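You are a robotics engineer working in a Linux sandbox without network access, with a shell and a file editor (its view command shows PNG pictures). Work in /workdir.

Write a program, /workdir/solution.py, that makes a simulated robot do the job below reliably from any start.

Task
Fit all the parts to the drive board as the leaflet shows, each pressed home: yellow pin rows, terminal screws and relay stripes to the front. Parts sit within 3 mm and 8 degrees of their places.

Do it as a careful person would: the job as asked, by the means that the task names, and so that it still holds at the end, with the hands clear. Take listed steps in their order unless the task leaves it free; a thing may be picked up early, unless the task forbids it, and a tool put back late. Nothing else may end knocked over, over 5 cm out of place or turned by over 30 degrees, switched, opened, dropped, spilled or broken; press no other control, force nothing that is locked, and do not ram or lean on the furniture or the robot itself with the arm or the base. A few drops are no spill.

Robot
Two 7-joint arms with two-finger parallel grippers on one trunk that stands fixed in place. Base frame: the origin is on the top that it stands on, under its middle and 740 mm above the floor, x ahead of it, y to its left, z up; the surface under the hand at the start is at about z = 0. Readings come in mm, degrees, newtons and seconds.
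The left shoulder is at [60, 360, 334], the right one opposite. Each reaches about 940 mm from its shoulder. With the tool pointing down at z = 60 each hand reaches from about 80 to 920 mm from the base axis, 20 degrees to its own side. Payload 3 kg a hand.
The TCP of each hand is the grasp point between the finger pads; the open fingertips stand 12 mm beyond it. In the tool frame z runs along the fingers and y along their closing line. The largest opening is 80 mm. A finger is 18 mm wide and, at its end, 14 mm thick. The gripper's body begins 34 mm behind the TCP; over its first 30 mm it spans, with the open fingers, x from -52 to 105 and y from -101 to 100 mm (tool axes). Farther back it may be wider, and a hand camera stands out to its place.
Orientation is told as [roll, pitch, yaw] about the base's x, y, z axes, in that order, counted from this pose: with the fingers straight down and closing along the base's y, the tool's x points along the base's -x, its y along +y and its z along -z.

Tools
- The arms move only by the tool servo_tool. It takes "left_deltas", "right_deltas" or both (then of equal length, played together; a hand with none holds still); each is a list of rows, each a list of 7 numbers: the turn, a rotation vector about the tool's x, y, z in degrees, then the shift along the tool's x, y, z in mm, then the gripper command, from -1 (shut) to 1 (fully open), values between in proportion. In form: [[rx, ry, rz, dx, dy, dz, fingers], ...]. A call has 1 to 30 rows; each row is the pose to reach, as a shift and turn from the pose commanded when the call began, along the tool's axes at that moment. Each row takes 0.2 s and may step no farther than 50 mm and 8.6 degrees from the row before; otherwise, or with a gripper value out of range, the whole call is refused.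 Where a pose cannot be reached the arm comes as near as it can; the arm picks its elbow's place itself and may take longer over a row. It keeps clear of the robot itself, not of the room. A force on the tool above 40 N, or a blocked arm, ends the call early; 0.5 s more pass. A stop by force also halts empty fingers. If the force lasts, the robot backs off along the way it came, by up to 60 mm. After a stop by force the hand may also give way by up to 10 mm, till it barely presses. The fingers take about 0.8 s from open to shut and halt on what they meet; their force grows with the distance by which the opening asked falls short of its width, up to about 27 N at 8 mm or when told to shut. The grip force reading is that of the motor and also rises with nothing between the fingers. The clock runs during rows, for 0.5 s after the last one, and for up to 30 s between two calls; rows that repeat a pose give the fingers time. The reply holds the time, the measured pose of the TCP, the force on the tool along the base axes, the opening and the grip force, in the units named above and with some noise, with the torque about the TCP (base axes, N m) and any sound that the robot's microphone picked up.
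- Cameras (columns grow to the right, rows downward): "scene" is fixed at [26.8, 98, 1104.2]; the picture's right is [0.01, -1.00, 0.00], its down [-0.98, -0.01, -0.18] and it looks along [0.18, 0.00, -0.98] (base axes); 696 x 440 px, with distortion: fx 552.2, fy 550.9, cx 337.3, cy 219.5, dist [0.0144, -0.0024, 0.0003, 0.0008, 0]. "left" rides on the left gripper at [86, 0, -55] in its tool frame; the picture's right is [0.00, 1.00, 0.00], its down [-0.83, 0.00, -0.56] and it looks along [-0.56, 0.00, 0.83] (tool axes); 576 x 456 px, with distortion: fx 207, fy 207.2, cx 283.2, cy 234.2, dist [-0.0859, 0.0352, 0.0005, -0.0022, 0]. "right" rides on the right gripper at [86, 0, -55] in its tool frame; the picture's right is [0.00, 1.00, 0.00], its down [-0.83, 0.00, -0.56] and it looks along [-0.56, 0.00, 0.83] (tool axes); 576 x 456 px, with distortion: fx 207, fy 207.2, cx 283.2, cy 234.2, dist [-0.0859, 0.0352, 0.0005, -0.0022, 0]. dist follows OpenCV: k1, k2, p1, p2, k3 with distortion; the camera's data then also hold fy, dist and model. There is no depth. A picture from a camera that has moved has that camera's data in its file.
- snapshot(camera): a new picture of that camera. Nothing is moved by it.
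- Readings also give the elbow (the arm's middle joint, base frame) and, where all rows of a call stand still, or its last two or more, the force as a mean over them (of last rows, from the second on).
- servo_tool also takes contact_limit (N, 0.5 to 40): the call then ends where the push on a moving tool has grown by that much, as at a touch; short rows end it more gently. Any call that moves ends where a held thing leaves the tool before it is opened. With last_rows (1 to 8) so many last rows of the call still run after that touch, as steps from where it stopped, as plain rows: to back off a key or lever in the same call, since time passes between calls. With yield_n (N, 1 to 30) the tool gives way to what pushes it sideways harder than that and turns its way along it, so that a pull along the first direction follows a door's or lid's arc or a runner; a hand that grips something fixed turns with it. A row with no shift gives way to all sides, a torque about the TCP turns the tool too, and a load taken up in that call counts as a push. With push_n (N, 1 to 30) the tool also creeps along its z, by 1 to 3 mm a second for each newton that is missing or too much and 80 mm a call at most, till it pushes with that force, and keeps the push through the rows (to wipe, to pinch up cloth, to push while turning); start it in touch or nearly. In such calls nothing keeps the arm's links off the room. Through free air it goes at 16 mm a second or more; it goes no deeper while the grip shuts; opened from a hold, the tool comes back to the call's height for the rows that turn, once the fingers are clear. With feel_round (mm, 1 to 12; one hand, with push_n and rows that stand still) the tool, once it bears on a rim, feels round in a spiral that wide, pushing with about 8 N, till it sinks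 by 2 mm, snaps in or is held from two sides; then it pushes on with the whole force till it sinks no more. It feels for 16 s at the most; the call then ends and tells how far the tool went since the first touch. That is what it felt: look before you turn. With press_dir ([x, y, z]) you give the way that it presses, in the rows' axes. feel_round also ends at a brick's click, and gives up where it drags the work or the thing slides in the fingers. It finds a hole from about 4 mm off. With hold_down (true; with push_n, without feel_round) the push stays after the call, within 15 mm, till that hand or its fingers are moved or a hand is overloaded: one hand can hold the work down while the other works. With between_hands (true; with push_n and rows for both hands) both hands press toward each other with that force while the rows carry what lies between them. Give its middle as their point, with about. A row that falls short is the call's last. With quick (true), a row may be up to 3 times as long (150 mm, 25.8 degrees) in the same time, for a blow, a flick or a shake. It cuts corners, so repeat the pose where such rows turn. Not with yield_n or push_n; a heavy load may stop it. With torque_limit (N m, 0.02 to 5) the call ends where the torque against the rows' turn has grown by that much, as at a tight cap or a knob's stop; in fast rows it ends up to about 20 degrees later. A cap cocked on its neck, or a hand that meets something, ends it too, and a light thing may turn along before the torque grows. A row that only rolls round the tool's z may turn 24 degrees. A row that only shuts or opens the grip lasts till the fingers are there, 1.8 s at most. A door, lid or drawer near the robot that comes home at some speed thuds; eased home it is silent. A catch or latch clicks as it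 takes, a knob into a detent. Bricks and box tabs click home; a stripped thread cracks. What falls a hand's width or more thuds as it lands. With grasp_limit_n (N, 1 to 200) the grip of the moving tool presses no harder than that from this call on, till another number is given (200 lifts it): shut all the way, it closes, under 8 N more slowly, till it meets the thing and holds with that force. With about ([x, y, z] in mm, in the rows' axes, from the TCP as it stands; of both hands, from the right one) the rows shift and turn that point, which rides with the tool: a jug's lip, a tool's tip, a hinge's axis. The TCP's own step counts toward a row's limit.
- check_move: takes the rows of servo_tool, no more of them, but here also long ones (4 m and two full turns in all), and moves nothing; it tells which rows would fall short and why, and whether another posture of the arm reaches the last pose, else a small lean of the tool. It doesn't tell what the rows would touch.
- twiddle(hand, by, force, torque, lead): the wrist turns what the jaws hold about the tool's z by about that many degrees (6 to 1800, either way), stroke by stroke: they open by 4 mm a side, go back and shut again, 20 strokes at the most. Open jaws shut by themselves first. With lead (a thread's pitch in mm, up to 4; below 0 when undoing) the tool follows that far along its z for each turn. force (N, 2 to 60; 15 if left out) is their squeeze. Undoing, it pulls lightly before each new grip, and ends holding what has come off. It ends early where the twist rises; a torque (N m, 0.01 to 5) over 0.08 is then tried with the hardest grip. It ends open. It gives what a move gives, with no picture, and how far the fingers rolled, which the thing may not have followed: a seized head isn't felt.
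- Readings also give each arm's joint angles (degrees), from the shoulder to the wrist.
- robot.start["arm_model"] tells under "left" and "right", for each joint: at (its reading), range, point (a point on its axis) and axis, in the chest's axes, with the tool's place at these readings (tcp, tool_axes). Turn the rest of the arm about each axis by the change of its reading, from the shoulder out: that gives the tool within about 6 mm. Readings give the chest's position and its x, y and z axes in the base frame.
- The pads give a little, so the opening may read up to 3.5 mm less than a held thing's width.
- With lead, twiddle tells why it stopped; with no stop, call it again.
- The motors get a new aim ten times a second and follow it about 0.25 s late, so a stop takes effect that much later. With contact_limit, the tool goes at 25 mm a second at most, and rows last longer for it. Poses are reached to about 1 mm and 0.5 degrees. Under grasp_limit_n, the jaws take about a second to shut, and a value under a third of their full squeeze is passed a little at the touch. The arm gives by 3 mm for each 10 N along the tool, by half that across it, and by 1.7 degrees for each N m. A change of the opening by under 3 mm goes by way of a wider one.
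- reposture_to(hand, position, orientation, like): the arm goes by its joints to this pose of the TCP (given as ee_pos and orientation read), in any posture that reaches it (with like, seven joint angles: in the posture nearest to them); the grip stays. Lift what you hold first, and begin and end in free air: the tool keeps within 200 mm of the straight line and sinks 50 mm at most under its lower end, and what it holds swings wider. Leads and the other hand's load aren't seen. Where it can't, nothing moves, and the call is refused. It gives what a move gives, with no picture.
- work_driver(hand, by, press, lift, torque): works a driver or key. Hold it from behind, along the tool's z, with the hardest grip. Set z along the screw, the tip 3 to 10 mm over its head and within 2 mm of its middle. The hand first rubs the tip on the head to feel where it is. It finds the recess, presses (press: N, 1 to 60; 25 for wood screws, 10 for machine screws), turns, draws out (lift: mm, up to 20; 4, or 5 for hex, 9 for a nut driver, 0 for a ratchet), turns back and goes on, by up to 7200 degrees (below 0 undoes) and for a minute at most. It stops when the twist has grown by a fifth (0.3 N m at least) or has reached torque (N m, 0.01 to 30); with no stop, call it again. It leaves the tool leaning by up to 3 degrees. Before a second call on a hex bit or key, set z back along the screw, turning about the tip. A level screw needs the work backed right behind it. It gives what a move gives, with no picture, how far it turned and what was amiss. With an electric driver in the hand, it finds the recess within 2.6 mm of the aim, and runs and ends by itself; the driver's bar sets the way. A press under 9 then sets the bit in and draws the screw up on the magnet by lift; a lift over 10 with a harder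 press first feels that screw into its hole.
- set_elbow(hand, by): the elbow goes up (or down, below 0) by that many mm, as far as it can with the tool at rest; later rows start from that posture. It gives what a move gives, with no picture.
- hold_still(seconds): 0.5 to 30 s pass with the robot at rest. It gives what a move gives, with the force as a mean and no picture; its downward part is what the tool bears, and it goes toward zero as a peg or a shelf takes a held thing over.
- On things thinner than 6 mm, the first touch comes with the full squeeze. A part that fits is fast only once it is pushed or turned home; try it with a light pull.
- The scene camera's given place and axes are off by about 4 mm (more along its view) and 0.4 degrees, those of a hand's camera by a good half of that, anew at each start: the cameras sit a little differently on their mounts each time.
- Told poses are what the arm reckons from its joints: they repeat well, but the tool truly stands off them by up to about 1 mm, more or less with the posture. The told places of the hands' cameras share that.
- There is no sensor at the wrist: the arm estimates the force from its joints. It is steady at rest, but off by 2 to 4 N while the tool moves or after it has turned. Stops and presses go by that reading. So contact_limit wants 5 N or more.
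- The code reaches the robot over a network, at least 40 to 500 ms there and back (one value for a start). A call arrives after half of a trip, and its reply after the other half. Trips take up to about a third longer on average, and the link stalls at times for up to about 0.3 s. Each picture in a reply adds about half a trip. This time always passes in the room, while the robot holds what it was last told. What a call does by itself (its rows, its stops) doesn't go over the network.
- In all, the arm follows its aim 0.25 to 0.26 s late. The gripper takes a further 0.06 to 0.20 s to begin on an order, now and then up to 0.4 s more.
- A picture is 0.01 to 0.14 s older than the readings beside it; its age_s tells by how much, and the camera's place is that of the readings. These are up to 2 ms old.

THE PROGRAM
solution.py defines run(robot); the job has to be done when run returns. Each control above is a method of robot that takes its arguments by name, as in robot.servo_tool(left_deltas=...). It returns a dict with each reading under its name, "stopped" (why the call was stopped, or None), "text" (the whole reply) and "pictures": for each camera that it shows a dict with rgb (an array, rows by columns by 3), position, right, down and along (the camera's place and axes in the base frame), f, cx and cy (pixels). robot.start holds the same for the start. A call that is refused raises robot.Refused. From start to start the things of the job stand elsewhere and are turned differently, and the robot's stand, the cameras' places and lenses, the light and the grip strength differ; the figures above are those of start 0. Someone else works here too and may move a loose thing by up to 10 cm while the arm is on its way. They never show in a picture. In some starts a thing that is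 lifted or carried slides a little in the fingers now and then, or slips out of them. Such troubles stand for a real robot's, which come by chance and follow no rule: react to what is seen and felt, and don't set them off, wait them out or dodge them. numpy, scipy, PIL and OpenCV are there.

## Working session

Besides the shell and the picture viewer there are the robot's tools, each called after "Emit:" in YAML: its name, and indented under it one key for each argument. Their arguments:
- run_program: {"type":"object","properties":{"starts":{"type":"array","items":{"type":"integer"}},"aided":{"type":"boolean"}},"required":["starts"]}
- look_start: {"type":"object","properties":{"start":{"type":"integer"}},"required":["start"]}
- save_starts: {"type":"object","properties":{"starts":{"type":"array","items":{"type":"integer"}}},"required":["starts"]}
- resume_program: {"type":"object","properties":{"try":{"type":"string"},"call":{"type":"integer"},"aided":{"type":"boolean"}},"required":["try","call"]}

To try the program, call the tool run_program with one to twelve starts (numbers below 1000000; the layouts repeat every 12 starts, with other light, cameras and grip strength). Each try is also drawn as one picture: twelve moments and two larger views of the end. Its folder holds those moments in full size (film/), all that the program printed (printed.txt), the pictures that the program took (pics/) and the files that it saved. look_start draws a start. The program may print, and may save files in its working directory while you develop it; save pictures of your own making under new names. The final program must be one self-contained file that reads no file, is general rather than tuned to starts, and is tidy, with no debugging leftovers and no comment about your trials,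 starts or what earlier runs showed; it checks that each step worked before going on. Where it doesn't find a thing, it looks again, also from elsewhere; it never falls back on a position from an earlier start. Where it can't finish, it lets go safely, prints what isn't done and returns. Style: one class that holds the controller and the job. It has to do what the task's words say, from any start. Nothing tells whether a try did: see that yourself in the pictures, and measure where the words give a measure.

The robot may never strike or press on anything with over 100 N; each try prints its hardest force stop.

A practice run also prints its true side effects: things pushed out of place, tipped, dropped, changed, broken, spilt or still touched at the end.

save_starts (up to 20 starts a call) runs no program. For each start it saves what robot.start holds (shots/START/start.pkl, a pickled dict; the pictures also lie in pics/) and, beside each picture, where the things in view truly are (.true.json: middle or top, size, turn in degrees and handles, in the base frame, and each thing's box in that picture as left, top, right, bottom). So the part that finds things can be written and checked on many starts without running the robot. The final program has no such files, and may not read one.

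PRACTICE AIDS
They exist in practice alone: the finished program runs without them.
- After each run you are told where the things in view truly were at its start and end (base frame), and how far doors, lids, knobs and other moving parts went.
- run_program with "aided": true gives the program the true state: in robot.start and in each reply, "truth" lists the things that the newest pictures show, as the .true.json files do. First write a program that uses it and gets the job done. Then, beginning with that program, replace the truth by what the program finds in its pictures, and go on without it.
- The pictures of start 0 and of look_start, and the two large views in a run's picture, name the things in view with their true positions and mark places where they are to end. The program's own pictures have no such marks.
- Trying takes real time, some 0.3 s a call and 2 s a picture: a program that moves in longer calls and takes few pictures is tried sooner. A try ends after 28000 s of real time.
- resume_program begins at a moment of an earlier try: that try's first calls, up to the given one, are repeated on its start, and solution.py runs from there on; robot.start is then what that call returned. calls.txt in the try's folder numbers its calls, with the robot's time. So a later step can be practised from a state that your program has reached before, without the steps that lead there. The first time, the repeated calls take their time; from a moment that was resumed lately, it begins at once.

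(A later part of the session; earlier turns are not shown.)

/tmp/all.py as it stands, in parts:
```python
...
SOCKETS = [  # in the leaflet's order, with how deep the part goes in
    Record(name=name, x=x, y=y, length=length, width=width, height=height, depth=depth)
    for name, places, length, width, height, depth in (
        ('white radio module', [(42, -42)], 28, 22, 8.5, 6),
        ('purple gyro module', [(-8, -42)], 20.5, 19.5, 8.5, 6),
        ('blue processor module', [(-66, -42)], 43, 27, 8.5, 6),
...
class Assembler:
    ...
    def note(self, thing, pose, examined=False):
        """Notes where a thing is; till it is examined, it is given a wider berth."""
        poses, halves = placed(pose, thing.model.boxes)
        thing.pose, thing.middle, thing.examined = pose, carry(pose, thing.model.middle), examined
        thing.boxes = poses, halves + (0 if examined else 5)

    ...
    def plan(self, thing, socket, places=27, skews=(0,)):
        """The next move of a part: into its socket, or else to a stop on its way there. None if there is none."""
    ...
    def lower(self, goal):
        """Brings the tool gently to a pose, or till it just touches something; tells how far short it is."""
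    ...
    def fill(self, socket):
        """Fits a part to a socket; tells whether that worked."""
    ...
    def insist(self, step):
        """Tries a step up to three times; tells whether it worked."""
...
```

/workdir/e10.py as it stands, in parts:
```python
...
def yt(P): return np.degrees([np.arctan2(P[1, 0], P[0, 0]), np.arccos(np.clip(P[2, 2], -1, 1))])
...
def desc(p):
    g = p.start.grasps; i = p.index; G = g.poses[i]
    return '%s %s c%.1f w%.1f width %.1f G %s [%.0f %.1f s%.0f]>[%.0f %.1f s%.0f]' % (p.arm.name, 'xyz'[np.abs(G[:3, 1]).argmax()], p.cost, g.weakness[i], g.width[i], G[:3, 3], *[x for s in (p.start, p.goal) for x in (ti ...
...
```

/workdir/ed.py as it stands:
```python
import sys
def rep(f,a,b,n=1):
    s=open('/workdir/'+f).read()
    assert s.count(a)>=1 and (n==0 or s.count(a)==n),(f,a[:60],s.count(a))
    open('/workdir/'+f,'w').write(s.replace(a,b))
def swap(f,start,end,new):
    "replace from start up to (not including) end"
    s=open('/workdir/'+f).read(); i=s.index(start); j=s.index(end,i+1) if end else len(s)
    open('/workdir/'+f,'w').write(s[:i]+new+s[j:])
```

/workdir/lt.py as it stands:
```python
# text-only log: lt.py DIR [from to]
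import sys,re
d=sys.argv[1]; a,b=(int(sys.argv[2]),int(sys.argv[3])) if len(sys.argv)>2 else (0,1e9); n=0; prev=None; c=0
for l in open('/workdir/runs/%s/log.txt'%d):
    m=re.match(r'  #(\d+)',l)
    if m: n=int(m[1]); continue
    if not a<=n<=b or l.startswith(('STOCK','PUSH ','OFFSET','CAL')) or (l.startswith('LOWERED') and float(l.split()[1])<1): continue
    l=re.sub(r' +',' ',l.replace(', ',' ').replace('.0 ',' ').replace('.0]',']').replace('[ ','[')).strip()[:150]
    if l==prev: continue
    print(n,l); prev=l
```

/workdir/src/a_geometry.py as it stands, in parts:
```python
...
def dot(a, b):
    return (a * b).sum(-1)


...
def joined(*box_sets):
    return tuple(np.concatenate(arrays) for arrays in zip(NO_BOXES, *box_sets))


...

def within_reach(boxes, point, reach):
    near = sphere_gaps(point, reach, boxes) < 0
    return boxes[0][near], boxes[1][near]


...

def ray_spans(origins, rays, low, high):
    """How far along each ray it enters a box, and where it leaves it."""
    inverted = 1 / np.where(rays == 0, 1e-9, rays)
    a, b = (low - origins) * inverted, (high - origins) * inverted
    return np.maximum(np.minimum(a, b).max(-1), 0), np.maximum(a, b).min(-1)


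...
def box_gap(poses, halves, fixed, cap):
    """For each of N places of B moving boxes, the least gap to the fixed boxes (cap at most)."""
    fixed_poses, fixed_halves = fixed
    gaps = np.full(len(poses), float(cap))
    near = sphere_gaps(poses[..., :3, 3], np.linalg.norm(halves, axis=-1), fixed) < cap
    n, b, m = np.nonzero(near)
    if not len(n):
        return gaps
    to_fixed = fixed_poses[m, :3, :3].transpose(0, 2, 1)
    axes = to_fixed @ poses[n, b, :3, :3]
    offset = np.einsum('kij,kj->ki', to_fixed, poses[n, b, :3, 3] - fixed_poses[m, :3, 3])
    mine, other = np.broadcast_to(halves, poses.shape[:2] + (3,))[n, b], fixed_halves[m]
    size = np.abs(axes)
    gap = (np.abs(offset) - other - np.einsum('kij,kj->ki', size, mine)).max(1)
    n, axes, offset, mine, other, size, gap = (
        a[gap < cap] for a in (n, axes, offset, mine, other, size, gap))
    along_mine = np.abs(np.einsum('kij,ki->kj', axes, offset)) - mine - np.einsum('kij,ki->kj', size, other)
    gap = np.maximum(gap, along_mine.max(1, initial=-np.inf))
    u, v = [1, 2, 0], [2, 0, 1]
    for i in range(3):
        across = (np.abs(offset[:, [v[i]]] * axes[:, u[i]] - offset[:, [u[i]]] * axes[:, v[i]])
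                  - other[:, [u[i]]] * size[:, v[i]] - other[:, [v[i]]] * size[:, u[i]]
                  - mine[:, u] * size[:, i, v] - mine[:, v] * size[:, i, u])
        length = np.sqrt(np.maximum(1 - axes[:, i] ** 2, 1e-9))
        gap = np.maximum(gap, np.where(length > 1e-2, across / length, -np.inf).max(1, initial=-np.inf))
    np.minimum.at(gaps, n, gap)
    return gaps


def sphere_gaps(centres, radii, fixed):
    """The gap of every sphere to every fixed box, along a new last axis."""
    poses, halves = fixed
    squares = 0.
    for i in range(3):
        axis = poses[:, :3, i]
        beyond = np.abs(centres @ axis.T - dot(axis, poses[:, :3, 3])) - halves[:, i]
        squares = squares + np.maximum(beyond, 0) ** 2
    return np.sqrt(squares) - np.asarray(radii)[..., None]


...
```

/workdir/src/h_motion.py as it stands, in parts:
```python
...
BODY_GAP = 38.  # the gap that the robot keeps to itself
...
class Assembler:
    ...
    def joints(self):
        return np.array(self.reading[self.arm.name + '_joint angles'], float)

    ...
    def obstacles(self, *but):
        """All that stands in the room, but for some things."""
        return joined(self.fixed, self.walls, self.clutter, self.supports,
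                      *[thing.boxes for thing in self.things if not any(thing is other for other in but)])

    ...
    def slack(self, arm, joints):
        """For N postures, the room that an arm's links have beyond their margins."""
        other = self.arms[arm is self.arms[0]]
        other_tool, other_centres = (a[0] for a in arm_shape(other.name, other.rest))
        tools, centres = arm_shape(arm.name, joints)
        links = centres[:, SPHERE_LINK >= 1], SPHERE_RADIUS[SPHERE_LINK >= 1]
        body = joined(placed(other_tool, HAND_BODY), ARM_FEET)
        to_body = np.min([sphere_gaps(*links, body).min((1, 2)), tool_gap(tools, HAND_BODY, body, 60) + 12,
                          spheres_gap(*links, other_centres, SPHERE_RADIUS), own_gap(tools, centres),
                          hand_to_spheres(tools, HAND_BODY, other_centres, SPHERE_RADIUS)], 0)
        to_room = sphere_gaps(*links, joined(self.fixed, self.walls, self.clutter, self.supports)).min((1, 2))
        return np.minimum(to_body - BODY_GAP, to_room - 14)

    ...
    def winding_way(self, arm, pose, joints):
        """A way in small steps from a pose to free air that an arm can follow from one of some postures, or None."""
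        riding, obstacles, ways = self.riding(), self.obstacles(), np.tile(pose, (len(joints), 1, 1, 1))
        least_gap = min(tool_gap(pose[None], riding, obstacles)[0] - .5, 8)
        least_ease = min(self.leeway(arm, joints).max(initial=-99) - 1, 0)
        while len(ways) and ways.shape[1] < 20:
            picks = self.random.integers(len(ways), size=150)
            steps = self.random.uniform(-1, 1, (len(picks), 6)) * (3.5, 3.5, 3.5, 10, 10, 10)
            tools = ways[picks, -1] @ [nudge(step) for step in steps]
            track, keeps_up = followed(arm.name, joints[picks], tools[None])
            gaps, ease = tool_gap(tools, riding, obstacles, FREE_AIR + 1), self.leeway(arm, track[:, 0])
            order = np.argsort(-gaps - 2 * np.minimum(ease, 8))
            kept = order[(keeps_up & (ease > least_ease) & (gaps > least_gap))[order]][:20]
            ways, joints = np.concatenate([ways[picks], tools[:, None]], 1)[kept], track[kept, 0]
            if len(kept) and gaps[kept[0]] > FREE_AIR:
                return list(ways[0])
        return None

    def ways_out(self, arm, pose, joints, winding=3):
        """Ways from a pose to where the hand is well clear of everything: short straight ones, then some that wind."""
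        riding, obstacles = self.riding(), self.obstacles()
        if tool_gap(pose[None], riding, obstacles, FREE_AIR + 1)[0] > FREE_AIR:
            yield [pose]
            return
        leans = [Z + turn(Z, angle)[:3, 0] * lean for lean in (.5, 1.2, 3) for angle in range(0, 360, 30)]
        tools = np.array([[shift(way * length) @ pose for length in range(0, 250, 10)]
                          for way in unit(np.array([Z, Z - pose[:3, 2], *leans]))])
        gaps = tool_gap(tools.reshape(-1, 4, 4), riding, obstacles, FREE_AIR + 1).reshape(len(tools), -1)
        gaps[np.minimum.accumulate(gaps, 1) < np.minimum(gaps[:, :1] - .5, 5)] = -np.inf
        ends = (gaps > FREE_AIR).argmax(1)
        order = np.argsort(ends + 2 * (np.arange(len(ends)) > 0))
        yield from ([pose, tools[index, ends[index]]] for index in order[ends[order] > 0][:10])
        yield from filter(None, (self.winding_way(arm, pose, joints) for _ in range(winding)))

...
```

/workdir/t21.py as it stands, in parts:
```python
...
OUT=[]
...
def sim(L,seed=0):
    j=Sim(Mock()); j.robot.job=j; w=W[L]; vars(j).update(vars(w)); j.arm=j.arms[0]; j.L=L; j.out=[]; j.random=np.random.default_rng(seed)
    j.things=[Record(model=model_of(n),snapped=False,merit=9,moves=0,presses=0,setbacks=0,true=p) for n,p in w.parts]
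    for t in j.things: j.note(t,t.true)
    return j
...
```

```bash
cd /workdir && cat > a.py <<'E'
from t21 import *
import cProfile,pstats
L=int(sys.argv[1]); j=sim(L,3); pr=cProfile.Profile(); pr.enable()
for s in SOCKETS[:int(sys.argv[2])]:
    t0=time.time(); j.fill(s); print(s.name,'%.0f'%(time.time()-t0),' '.join(dict.fromkeys(OUT))[:300],flush=True)
pr.disable(); pstats.Stats(pr).sort_stats('cumtime').print_stats('all.py',22)
E
(timeout 560 python3 a.py 5 2 > l5.txt &); timeout 560 python3 a.py 7 3 | cut -c1-200; head -24 l5.txt | cut -c1-300
```

```text
white radio module 40 | l y c12.5 w2.2 [-5 1.1 s90]>[-5 2.4 s124] !swung
purple gyro module 213 | l y c13.4 w1.3 [-5 0.0 s27]>[-5 0.0 s15] @[504 552   0] t0 | l x c8.9 w2.3 [-5 0.0 s13]>[-5 0.5 s149] !t arm finds no way there(pick<pick) | l x c9.5 w2.8 [-10 0.1 s15]>[-10 0
blue processor module 46 | l x c14.1 w2.3 [-5 0.1 s207]>[-5 0.5 s176] !swung
         50133640 function calls (50107655 primitive calls) in 299.578 seconds

   Ordered by: cumulative time
   List reduced from 415 to 134 due to restriction <'all.py'>
   List reduced from 134 to 22 due to restriction <22>

   ncalls  tottime  percall  cumtime  percall filename:lineno(function)
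        3    0.000    0.000  299.576   99.859 /tmp/all.py:2212(fill)
        8    0.000    0.000  299.576   37.447 /tmp/all.py:2177(advance)
        5    0.000    0.000  264.409   52.882 /tmp/all.py:2164(move_on)
        5    0.000    0.000  209.814   41.963 /tmp/all.py:1912(plan)
      783    1.236    0.002  197.552    0.252 /tmp/all.py:1864(transfer)
       10    0.000    0.000  189.434   18.943 /tmp/all.py:1941(<genexpr>)
    103/5    0.046    0.000  189.434   37.887 /tmp/all.py:1922(best_move)
    13052    0.117    0.000  179.558    0.014 /tmp/all.py:1858(arm_cost)
     5929    0.072    0.000  177.112    0.030 /tmp/all.py:1845(strain_of)
     2476    2.106    0.001  137.906    0.056 /tmp/all.py:1435(ways_out)
     2246    0.023    0.000  129.114    0.057 /tmp/all.py:1854(<genexpr>)
       98    0.003    0.000  128.906    1.315 /tmp/all.py:1934(onward)
   115377  124.262    0.001  127.219    0.001 /tmp/all.py:170(sphere_gaps)
    18931    1.266    0.000  110.655    0.006 /tmp/all.py:1369(slack)
    21476    0.207    0.000  106.233    0.005 /tmp/all.py:1382(leeway)
    36766   26.070    0.001  101.919    0.003 /tmp/all.py:141(box_gap)
    28755    1.468    0.000   97.427    0.003 /tmp/all.py:304(tool_gap)
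     7670    0.260    0.000   89.324    0.012 /tmp/all.py:1407(postures_for)
      312    0.003    0.000   83.232    0.267 /tmp/all.py:1449(<genexpr>)
      175    1.171    0.007   83.229    0.476 /tmp/all.py:1417(winding_way)
       33    0.005    0.000   64.070    1.942 /tmp/all.py:1489(go)
       24    0.003    0.000   57.463    2.394 /tmp/all.py:1516(go_round)


white radio module 12 | r y c3.9 w1.9 [-10 0.1 s48]>[-10 0.7 s13]
purple gyro module 198 | SHOVE l [ 85. -85.   0.] c24.7 o76 t-45 | r x c10.6 w3.4 [-15 0.1 s185]>[-15 0.6 s58] !t arm finds no way there(pick<pick) | l x c12.9 w2.8 [-10 0.1 s187]>[-10 0.6 s149] !swung
         26994177 function calls (26980300 primitive calls) in 209.352 seconds

   Ordered by: cumulative time
   List reduced from 441 to 142 due to restriction <'all.py'>
   List reduced from 142 to 22 due to restriction <22>

   ncalls  tottime  percall  cumtime  percall filename:lineno(function)
        2    0.000    0.000  209.366  104.683 /tmp/all.py:2212(fill)
        6    0.000    0.000  209.365   34.894 /tmp/all.py:2177(advance)
        4    0.000    0.000  174.949   43.737 /tmp/all.py:2164(move_on)
        1    0.023    0.023  146.789  146.789 /tmp/all.py:1958(plan_shove)
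      332    1.059    0.003   77.368    0.233 /tmp/all.py:1864(transfer)
    31835   26.560    0.001   70.209    0.002 /tmp/all.py:141(box_gap)
        3    0.011    0.004   68.807   22.936 /tmp/all.py:1944(pushes_for)
    13751    0.953    0.000   68.558    0.005 /tmp/all.py:1369(slack)
    14750    0.711    0.000   65.840    0.004 /tmp/all.py:1395(postures_at)
     5621    0.055    0.000   63.761    0.011 /tmp/all.py:1845(strain_of)
    16239    0.171    0.000   63.575    0.004 /tmp/all.py:1382(leeway)
    89425   60.916    0.001   63.302    0.001 /tmp/all.py:170(sphere_gaps)
    21022    1.175    0.000   56.890    0.003 /tmp/all.py:304(tool_gap)
     5815    0.060    0.000   53.251    0.009 /tmp/all.py:1858(arm_cost)
       30    0.210    0.007   47.759    1.592 /tmp/all.py:1276(strokes_for)
```

```bash
cd /workdir && cat > b.py <<'E'
from t21 import *
j=sim(7,3); ob=j.obstacles(); C=np.random.rand(150,27,3)*500; R=np.ones(27)*50; print(len(ob[0]))
def new(centres, radii, fixed):
    """The gap of every sphere to every fixed box, along a new last axis."""
    centres, radii, poses, halves = (np.asarray(array, np.float32) for array in (centres, radii, *fixed))
    squares = np.zeros((*centres.shape[:-1], len(poses)), np.float32)
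    for i in range(3):
        beyond = np.tensordot(centres, poses[:, :3, i].T, 1)
        beyond -= dot(poses[:, :3, i], poses[:, :3, 3])
        beyond -= beyond.clip(-halves[:, i], halves[:, i])
        squares += beyond * beyond
    return np.sqrt(squares) - radii[..., None]
def new2(centres, radii, fixed):
    centres, radii, poses, halves = (np.asarray(array, np.float32) for array in (centres, radii, *fixed))
    squares = 0.
    for i in range(3):
        axis = poses[:, :3, i]
        beyond = np.abs(centres.reshape(-1,3) @ axis.T - dot(axis, poses[:, :3, 3])) - halves[:, i].copy()
        squares = squares + np.maximum(beyond, 0) ** 2
    return np.sqrt(squares).reshape(*centres.shape[:-1], len(poses)) - radii[..., None]
def new3(centres, radii, fixed):
    centres, radii, poses, halves = (np.asarray(array, np.float32) for array in (centres, radii, *fixed))
    squares = 0.
    for i in range(3):
        axis = poses[:, :3, i]
        beyond = np.abs(centres @ axis.T - dot(axis, poses[:, :3, 3])) - halves[:, i]
        squares = squares + np.maximum(beyond, 0) ** 2
    return np.sqrt(squares) - radii[..., None]
for n in (150,30,2):
  for f in (sphere_gaps,new,new2,new3):
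    t0=time.time()
    for _ in range(200): g=f(C[:n],R,ob)
    print(n,f.__name__,(time.time()-t0)*5,np.abs(g-sphere_gaps(C[:n],R,ob)).max())
E
python3 b.py; head -22 src/a_geometry.py
```

```text
128
150 sphere_gaps 10.471885204315186 0.0
150 new 7.9226720333099365 0.0002222841806087672
150 new2 4.584063291549683 0.0002222841806087672
150 new3 4.663207530975342 0.0002222841806087672
30 sphere_gaps 1.4268386363983154 0.0
30 new 0.8409214019775391 0.0002222841806087672
30 new2 0.5871021747589111 0.0002222841806087672
30 new3 0.711127519607544 0.0002222841806087672
2 sphere_gaps 0.10550260543823242 0.0
2 new 0.10456204414367676 0.0001374718556235166
2 new2 0.07698655128479004 0.0001374718556235166
2 new3 0.0863349437713623 0.0001374718556235166
"""Fits the modules, fuses, terminal plugs and relays to the drive board.

Lengths are in mm and angles in degrees. A pose is a 4 x 4 matrix. A set of
boxes is a pair of arrays: their poses and their half sizes.
"""
import contextlib
import functools
import itertools
from types import SimpleNamespace as Record

import cv2
import numpy as np
from PIL import Image, ImageDraw, ImageFont
from scipy import ndimage
from scipy.optimize import least_squares
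from scipy.spatial import ConvexHull
from scipy.spatial.transform import Rotation

# ---------------------------------------------------------------- geometry

X, Y, Z = np.eye(3)
CORNERS = np.array(list(itertools.product((-1., 1.), repeat=3)))
```

```bash
cd /workdir && cat > b.py <<'E'
from ed import *
f='src/a_geometry.py'
rep(f,'''    poses, halves = fixed
    squares = 0.
''','''    centres, radii, poses, halves = (np.asarray(array, np.float32) for array in (centres, radii, *fixed))
    squares = 0.
''')
rep(f,'np.sqrt(squares) - np.asarray(radii)[..., None]','np.sqrt(squares) - radii[..., None]')
swap(f,'def within_reach','def ray_spans','''def bounds(boxes):
    """The lowest and the highest x, y and z of each box."""
    poses, halves = boxes
    return poses[:, :3, 3] + np.multiply.outer((-1, 1), dot(np.abs(poses[:, :3, :3]), halves[:, None]))


def within_reach(boxes, points, reach):
    """Those boxes that may lie within reach of some points."""
    (low, high), points = bounds(boxes), np.reshape(points, (-1, 3))
    near = ((low < points.max(0, initial=-np.inf) + reach) & (high > points.min(0, initial=np.inf) - reach)).all(1)
    return boxes[0][near], boxes[1][near]


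def taller(boxes, height):
    tall = bounds(boxes)[1][:, 2] > height
    return boxes[0][tall], boxes[1][tall]


''')
rep(f,'''    fixed_poses, fixed_halves = fixed
    gaps = np.full(len(poses), float(cap))
    near = sphere_gaps(poses[..., :3, 3], np.linalg.norm(halves, axis=-1), fixed) < cap
''','''    gaps, radii = np.full(len(poses), float(cap)), np.linalg.norm(halves, axis=-1)
    fixed_poses, fixed_halves = fixed = within_reach(fixed, poses[..., :3, 3], radii.max() + cap)
    near = sphere_gaps(poses[..., :3, 3], radii, fixed) < cap
''')
rep('src/h_motion.py','''        to_room = sphere_gaps(*links, joined(self.fixed, self.walls, self.clutter, self.supports)).min((1, 2))
        return np.minimum(to_body - BODY_GAP, to_room - 14)''','''        room = within_reach(joined(self.fixed, self.walls, self.clutter, self.supports), links[0], 100)
        return np.minimum(to_body - BODY_GAP, sphere_gaps(*links, room).min((1, 2), initial=38) - 14)''')
E
python3 b.py; sh mk.sh e10.py; cat > a.py <<'E'
from t21 import *
L=int(sys.argv[1]); j=sim(L,int(sys.argv[3])); TR_=[]
def tr(name,f):
    inner=getattr(Assembler,name)
    def m(s,*a,**k):
        t0=time.time()
        try: r=inner(s,*a,**k)
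        except Setback:
            if name=='go': print(' GO FAILED',s.arm.name,a[0][:3,3].round(),'from',s.arm.aim[:3,3].round(),s.joints().round().astype(int),*TR_[-6:],sep='\n   ')
            raise
        if name=='go': TR_.clear()
        else: TR_.append(name+' '+str(f(r,*a))+' %.1fs'%(time.time()-t0))
        return r
    setattr(Sim,name,m)
tr('go',None); tr('route',lambda r,a,b:(a.round().astype(int),b.round().astype(int),len(r))); tr('swing',lambda r,p:r)
for s in SOCKETS[:int(sys.argv[2])]:
    t0=time.time(); j.fill(s); print(s.name,'%.0f'%(time.time()-t0),' '.join(dict.fromkeys(OUT))[:300],flush=True)
E
(timeout 560 python3 a.py 5 2 3 > l5.txt &); timeout 560 python3 a.py 7 3 3 | cut -c1-200; head -24 l5.txt | cut -c1-300
```

```text
white radio module 24 | l y c12.5 w2.2 [-5 1.1 s90]>[-5 2.4 s124] !swung
 GO FAILED
   left
   [504. 553.  49.]
   from
   [563. 569.  61.]
   [-29  30  -4 135 -53 -12  12]
   swing False 1.7s
   swing False 1.4s
   swing False 1.4s
   swing False 1.3s
   swing False 1.4s
   swing False 1.4s
purple gyro module 144 | l y c13.4 w1.3 [-5 0.0 s27]>[-5 0.0 s15] @[504 552   0] t0 | l x c8.9 w2.3 [-5 0.0 s13]>[-5 0.5 s149] !t arm finds no way there(m<pick) | l x c9.5 w2.8 [-10 0.1 s15]>[-10 0.6 
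blue processor module 33 | l x c14.1 w2.3 [-5 0.1 s207]>[-5 0.5 s176] !swung
white radio module 7 | r y c3.9 w1.9 [-10 0.1 s48]>[-10 0.7 s13]
 GO FAILED
   right
   [211. 387.  50.]
   from
   [252. 449.  66.]
   [ 53  76  37  53  -5  44 -33]
purple gyro module 165 | SHOVE l [ 85. -85.   0.] c24.7 o76 t-45 | r x c10.6 w3.4 [-15 0.1 s185]>[-15 0.6 s58] !t arm finds no way there(m<pick) | l x c12.9 w2.8 [-10 0.1 s187]>[-10 0.6 s149] !swung
```

```bash
cd /workdir && cat > b.py <<'E'
from ed import *
f='src/h_motion.py'
rep(f,'for length in range(0, 250, 10)]','for length in np.r_[0:150:10, 150:420:25]]')
rep(f,'ways.shape[1] < 20','ways.shape[1] < 28')
E
python3 b.py; sh mk.sh e10.py; (timeout 400 python3 t21.py "[0]" 5 > l5.txt 2>&1 &); timeout 400 python3 a.py 7 2 3 | cut -c1-200; sleep 30; cut -c1-250 l5.txt; cp -r src v/src_021
```

```text
white radio module 23 | l y c12.5 w2.2 [-5 1.1 s90]>[-5 2.4 s124] !swung
purple gyro module 60 | l y c12.3 w1.3 [-5 0.0 s27]>[-5 0.0 s30] @[240  40  14] t0 | r x c5.6 w2.3 [-5 0.0 s30]>[-5 0.5 s50] !swung
```

```bash
cd /workdir && sleep 120; cut -c1-250 l5.txt; pgrep -f t21 | wc -l; df -h . | tail -1
```

```text
L0 white radi [194 424   6]  78c 80s | SHOVE l [ 10. -39.   0.] c26.4 o79 t42 | l x c11.9 w4.8 [40 1.4 s109]>[40 1.2 s11] !swung
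L0 purple gyr [417 501   6]  66c 15s | l y c9.0 w2.3 [-15 0.3 s26]>[-15 1.2 s111] !swung
L0 red driver [445 360  11]  38c 6s | r y c4.6 w1.7 [-25 0.5 s17]>[-25 0.9 s17] !swung
L0 red driver [442 452  11]  80c 41s | SHOVE l [-10.  39.   0.] c11.4 o20 t23 | l x c9.2 w3.4 [-5 0.2 s33]>[-5 1.7 s79] !swung
L0 yellow bla [417  45   2]  68c 21s | SHOVE l [ -0. -40.   0.] c11.5 o41 t-15 | l x c18.2 w3.1 [24 2.3 s36]>[24 0.6 s15] @[328 -74  16] t86 !swung | l x c8.0 w3.2 [56 3.1 s23]>[-30 0.6 s12]
L0 red blade  [ 290 -274    2]  44c 7s | l x c12.3 w3.5 [41 2.6 s19]>[-45 1.4 s116] !swung
L0 green term [149 106  10]  37c 5s | r x c3.0 w1.1 [-0 0.0 s16]>[-0 0.0 s12] !swung
L0 calls 749 repost 156 slack -2 time 237
0
/dev/vda        252G  4.3G   77G   6% /
```

```bash
cd /workdir && for d in 020_start120 019_start108; do python3 lt.py $d 0 470 | grep "PLAN\|NUDGE\|FILL " | sed -e 's/width [0-9.]* G \[[^]]*\] //' | cut -c1-110; done; cat > b.py <<'E'
from t21 import *
j=sim(0,5); s=SOCKETS[0]; t=next(t for t in j.things if t.model.name==s.name); print(t.middle,yt(t.pose))
for u in j.things: j.note(u,u.true,True)
print([(u.model.name,u.middle.round()) for u in j.things if np.linalg.norm(u.middle-t.middle)<90])
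m=j.plan(t,s); print(m and desc(m))
E
python3 b.py
```

```text
113 FILL white radio module 42 -42
129 NUDGE white radio module [193.9 423.1 6.3] left [10.4 -38.6 0. ] c26.4 o49 t-24
162 PLAN right x c11.2 w4.9 [-25 0.4 s144]>[-25 0.7 s13] SOCKET
190 FILL purple gyro module -8 -42
206 PLAN left y c9 w2.3 [-15 0.3 s26]>[-15 1.2 s101] SOCKET
251 FILL blue processor module -66 -42
266 PLAN right y c2.7 w1.6 [-1 0 s16]>[-5 0.4 s13] SOCKET
293 FILL red driver module -84 8
299 PLAN right y c4.5 w1.7 [-25 0.4 s17]>[-25 0.9 s17] SOCKET
335 FILL red driver module -44 8
354 PLAN right y c4.2 w2 [15 0.3 s14]>[15 0.2 s17] SOCKET
378 FILL red driver module -4 8
396 NUDGE red driver module [441.3 452.2 10.8] left [0. 40. 0.] c11.4 o41 t-26
427 PLAN left x c9 w3.4 [-5 0 s11]>[-5 1.7 s79] SOCKET
462 FILL yellow blade fuse 90 -46
462 NUDGE yellow blade fuse [417.2 45.2 2.1] left [-0. -40. 0.] c12.2 o71 t-4
112 FILL white radio module 42 -42
127 PLAN left x c20.8 w3.3 [40 2.8 s98]>[40 0.8 s120] skew-15 @[328 -72 14] t0
153 PLAN left y c4 w1.7 [5 0 s11]>[5 0.4 s46] SOCKET
182 FILL purple gyro module -8 -42
195 PLAN left y c8.7 w2.3 [-15 0.3 s26]>[-15 1.2 s101] SOCKET
241 FILL blue processor module -66 -42
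247 PLAN right y c2.7 w1.6 [-1 0 s20]>[-5 0.4 s13] SOCKET
275 PLAN right y c2.8 w1.6 [-15 0.1 s15]>[-5 0.4 s13] SOCKET
309 FILL red driver module -84 8
315 PLAN right y c4.9 w2 [-25 0.4 s17]>[-25 1 s17] SOCKET
344 FILL red driver module -44 8
358 PLAN right y c7.7 w2.1 [40 2.6 s20]>[40 0.9 s52] SOCKET
394 FILL red driver module -4 8
409 PLAN left x c13 w2 [-0 1.2 s8]>[-0 0 s11] skew15 @[328 -72 14] t0
430 PLAN right y c3.8 w1.5 [-0 0 s12]>[-0 0.3 s17] SOCKET
457 FILL yellow blade fuse 90 -46
457 PLAN right x c22 w5.2 [24 4.3 s19]>[24 0.5 s9] skew15 @[335 -65 16] t86
[194.   424.     6.25] [-70.   0.]
[('white radio module', array([194., 424.,   6.]))]
None
```

```bash
cd /workdir && ls && cat mk.sh && cat e10.py && wc -l src/*.py && sh mk.sh e10.py && python -c "import ast;ast.parse(open('solution.py').read())" && df -h . | tail -1
```

```text
a.py
b.py
ba.py
c.py
core.py
dev.py
devwrap.py
dr.py
e1.py
e10.py
e11.py
e2.py
e3.py
e4.py
e5.py
e6.py
e7.py
e8.py
e9.py
ed.py
fits.pkl
fs.py
glimpse.pkl
good.pkl
kin.py
l5.txt
l7.txt
lg.py
lt.py
mk.sh
mock.py
motion0.py
mp.py
mv.py
pics
pl.py
pu.py
reach.py
refits.pkl
runs
sb.sh
sf.py
shots
show.py
sight.pkl
solution.py
src
start0
t1.py
t10.py
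t11.py
t12.py
t13.py
t14.py
t15.py
t16.py
t17.py
t18.py
t19.py
t2.py
t20.py
t21.py
t22.py
t3.py
t4.py
t5.py
t6.py
t7.py
t8.py
t9.py
top.txt
tr.py
truth.pkl
truthlit.py
v
worlds.pkl
cat src/*.py devwrap.py truthlit.py "$1" > solution.py

def wrap(name, after=None, before=None):
    inner = getattr(Assembler, name)
    def method(self, *a, **kw):
        if before: before(self, *a, **kw)
        r = inner(self, *a, **kw)
        if after: after(self, r, *a, **kw)
        return r
    setattr(Dev, name, method)
def yt(P): return np.degrees([np.arctan2(P[1, 0], P[0, 0]), np.arccos(np.clip(P[2, 2], -1, 1))])
def versus(j, model, pose):
    c = carry(pose, model.middle); T = [t for t in j.robot.truth or [] if t['name'] == model.name]
    t = min(T, key=lambda t: np.linalg.norm(c - t['centre']), default=None)
    return '%s %s' % (c.round(1), yt(pose).round(1)) + (' TRUE %s %s %s' % (t['centre'], t['yaw'], t['tilt']) if t else '')
def tilt(T): return np.degrees(np.arccos(min(1, -T[2, 2]))) * np.sign(T[2, 0])
def desc(p):
    g = p.start.grasps; i = p.index; G = g.poses[i]
    return '%s %s c%.1f w%.1f width %.1f G %s [%.0f %.1f s%.0f]>[%.0f %.1f s%.0f]' % (p.arm.name, 'xyz'[np.abs(G[:3, 1]).argmax()], p.cost, g.weakness[i], g.width[i], G[:3, 3], *[x for s in (p.start, p.goal) for x in (tilt(s.pose @ G), s.costs[i], s.strains[p.arm.name, g.way[i]])]) + (' skew%d' % p.start.skew if p.start.skew else '') + (' SOCKET' if p.goal.in_socket else ' @%s t%.0f' % (p.goal.pose[:3, 3].round().astype(int), yt(p.goal.pose)[1]))
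def stock(j, r, views):
    j.event('stock', views=views, truth=j.robot.truth)
    for t in j.things:
        if not t.examined and not getattr(t, 'told', 0): t.told = 1; log('STOCK', t.model.name, t.middle, '%.1f' % t.merit)
wrap('take_stock', stock)
wrap('fill', before=lambda j, s: log('FILL', s.name, s.x, s.y), after=lambda j, r, s: log('FILLED' if r else 'UNFILLED', s.name))
wrap('pick', before=lambda j, t, m: log('PLAN', desc(m)))
wrap('shove', before=lambda j, t, k: log('NUDGE', t.model.name, t.middle, k.arm.name, k.push, 'c%.1f o%.0f t%.0f' % (k.cost, k.opening, tilt(k.way[1]))))
wrap('move_on', before=lambda j, t, s: j.event('plan', thing=t, socket=s, bare=j.bare, arm=j.arm.name, joints=[j.reading[h + '_joint angles'] for h in HANDS]))
def again(j, f, view, model, pose, doubt, axes=np.eye(4)):
    T = j.tool(); d = inverse(T)[:3, :3] @ (carry(f.pose, model.middle) - carry(pose, model.middle)); r = inverse(T)[:3, :3] @ rotation_vector(f.pose @ inverse(pose))
    log('AGAIN', 'held' if j.arm.held else '', 'd', d, 'r', r, 'e%.1f c%.1f' % (f.edges, f.colour), versus(j, model, f.pose))
    j.event('again', view=view, model=model, pose=pose, fit=f, tool=T, width=j.width(), held=bool(j.arm.held), truth=j.robot.truth)
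wrap('seen_again', again)
wrap('board_offset', lambda j, r, v: log('OFFSET', r.round(2), len(find_labels(v, j.board, 3))))
wrap('push', lambda j, r, d: log('PUSHED %.1f' % (j.top - r[2, 3]), j.last_sound), lambda j, d: (setattr(j, 'top', j.tool()[2, 3]), log('PUSH', d, 0)))
wrap('lower', lambda j, r, g: log('LOWERED %.1f' % r))
wrap('press', before=lambda j, t, s: log('PRESS'))
wrap('calibrate', lambda j, r: log('CAL', j.arm.name, show(j.arm.frame), show(j.arm.mount), show(j.board)))
_fitted = fitted
def fitted(model, views, middle, others, random, expected):
    f = _fitted(model, views, middle, others, random, expected)
    log('FIT', model.name, 'e%.1f c%.1f r%.2f a%.0f' % (f.edges, f.colour, f.rival, f.amiss), 'rest' * f.resting, versus(JOB, model, f.pose))
    JOB.event('fit', views=views, middle=middle, fit=f, expected=expected, model=model, truth=JOB.robot.truth)
    return f
def run(robot):
    global JOB
    JOB = Dev(robot)
    try: JOB.work()
    except Exception:
        import traceback; log(traceback.format_exc()); raise
   346 src/a_geometry.py
    83 src/b_camera.py
    92 src/c_board.py
   111 src/d_parts.py
   312 src/e_vision.py
   220 src/f_room.py
   152 src/g_grasps.py
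   302 src/h_motion.py
   231 src/i_look.py
   137 src/j_plan.py
   271 src/k_handle.py
  2257 total
/dev/vda        252G  4.3G   77G   6% /
```

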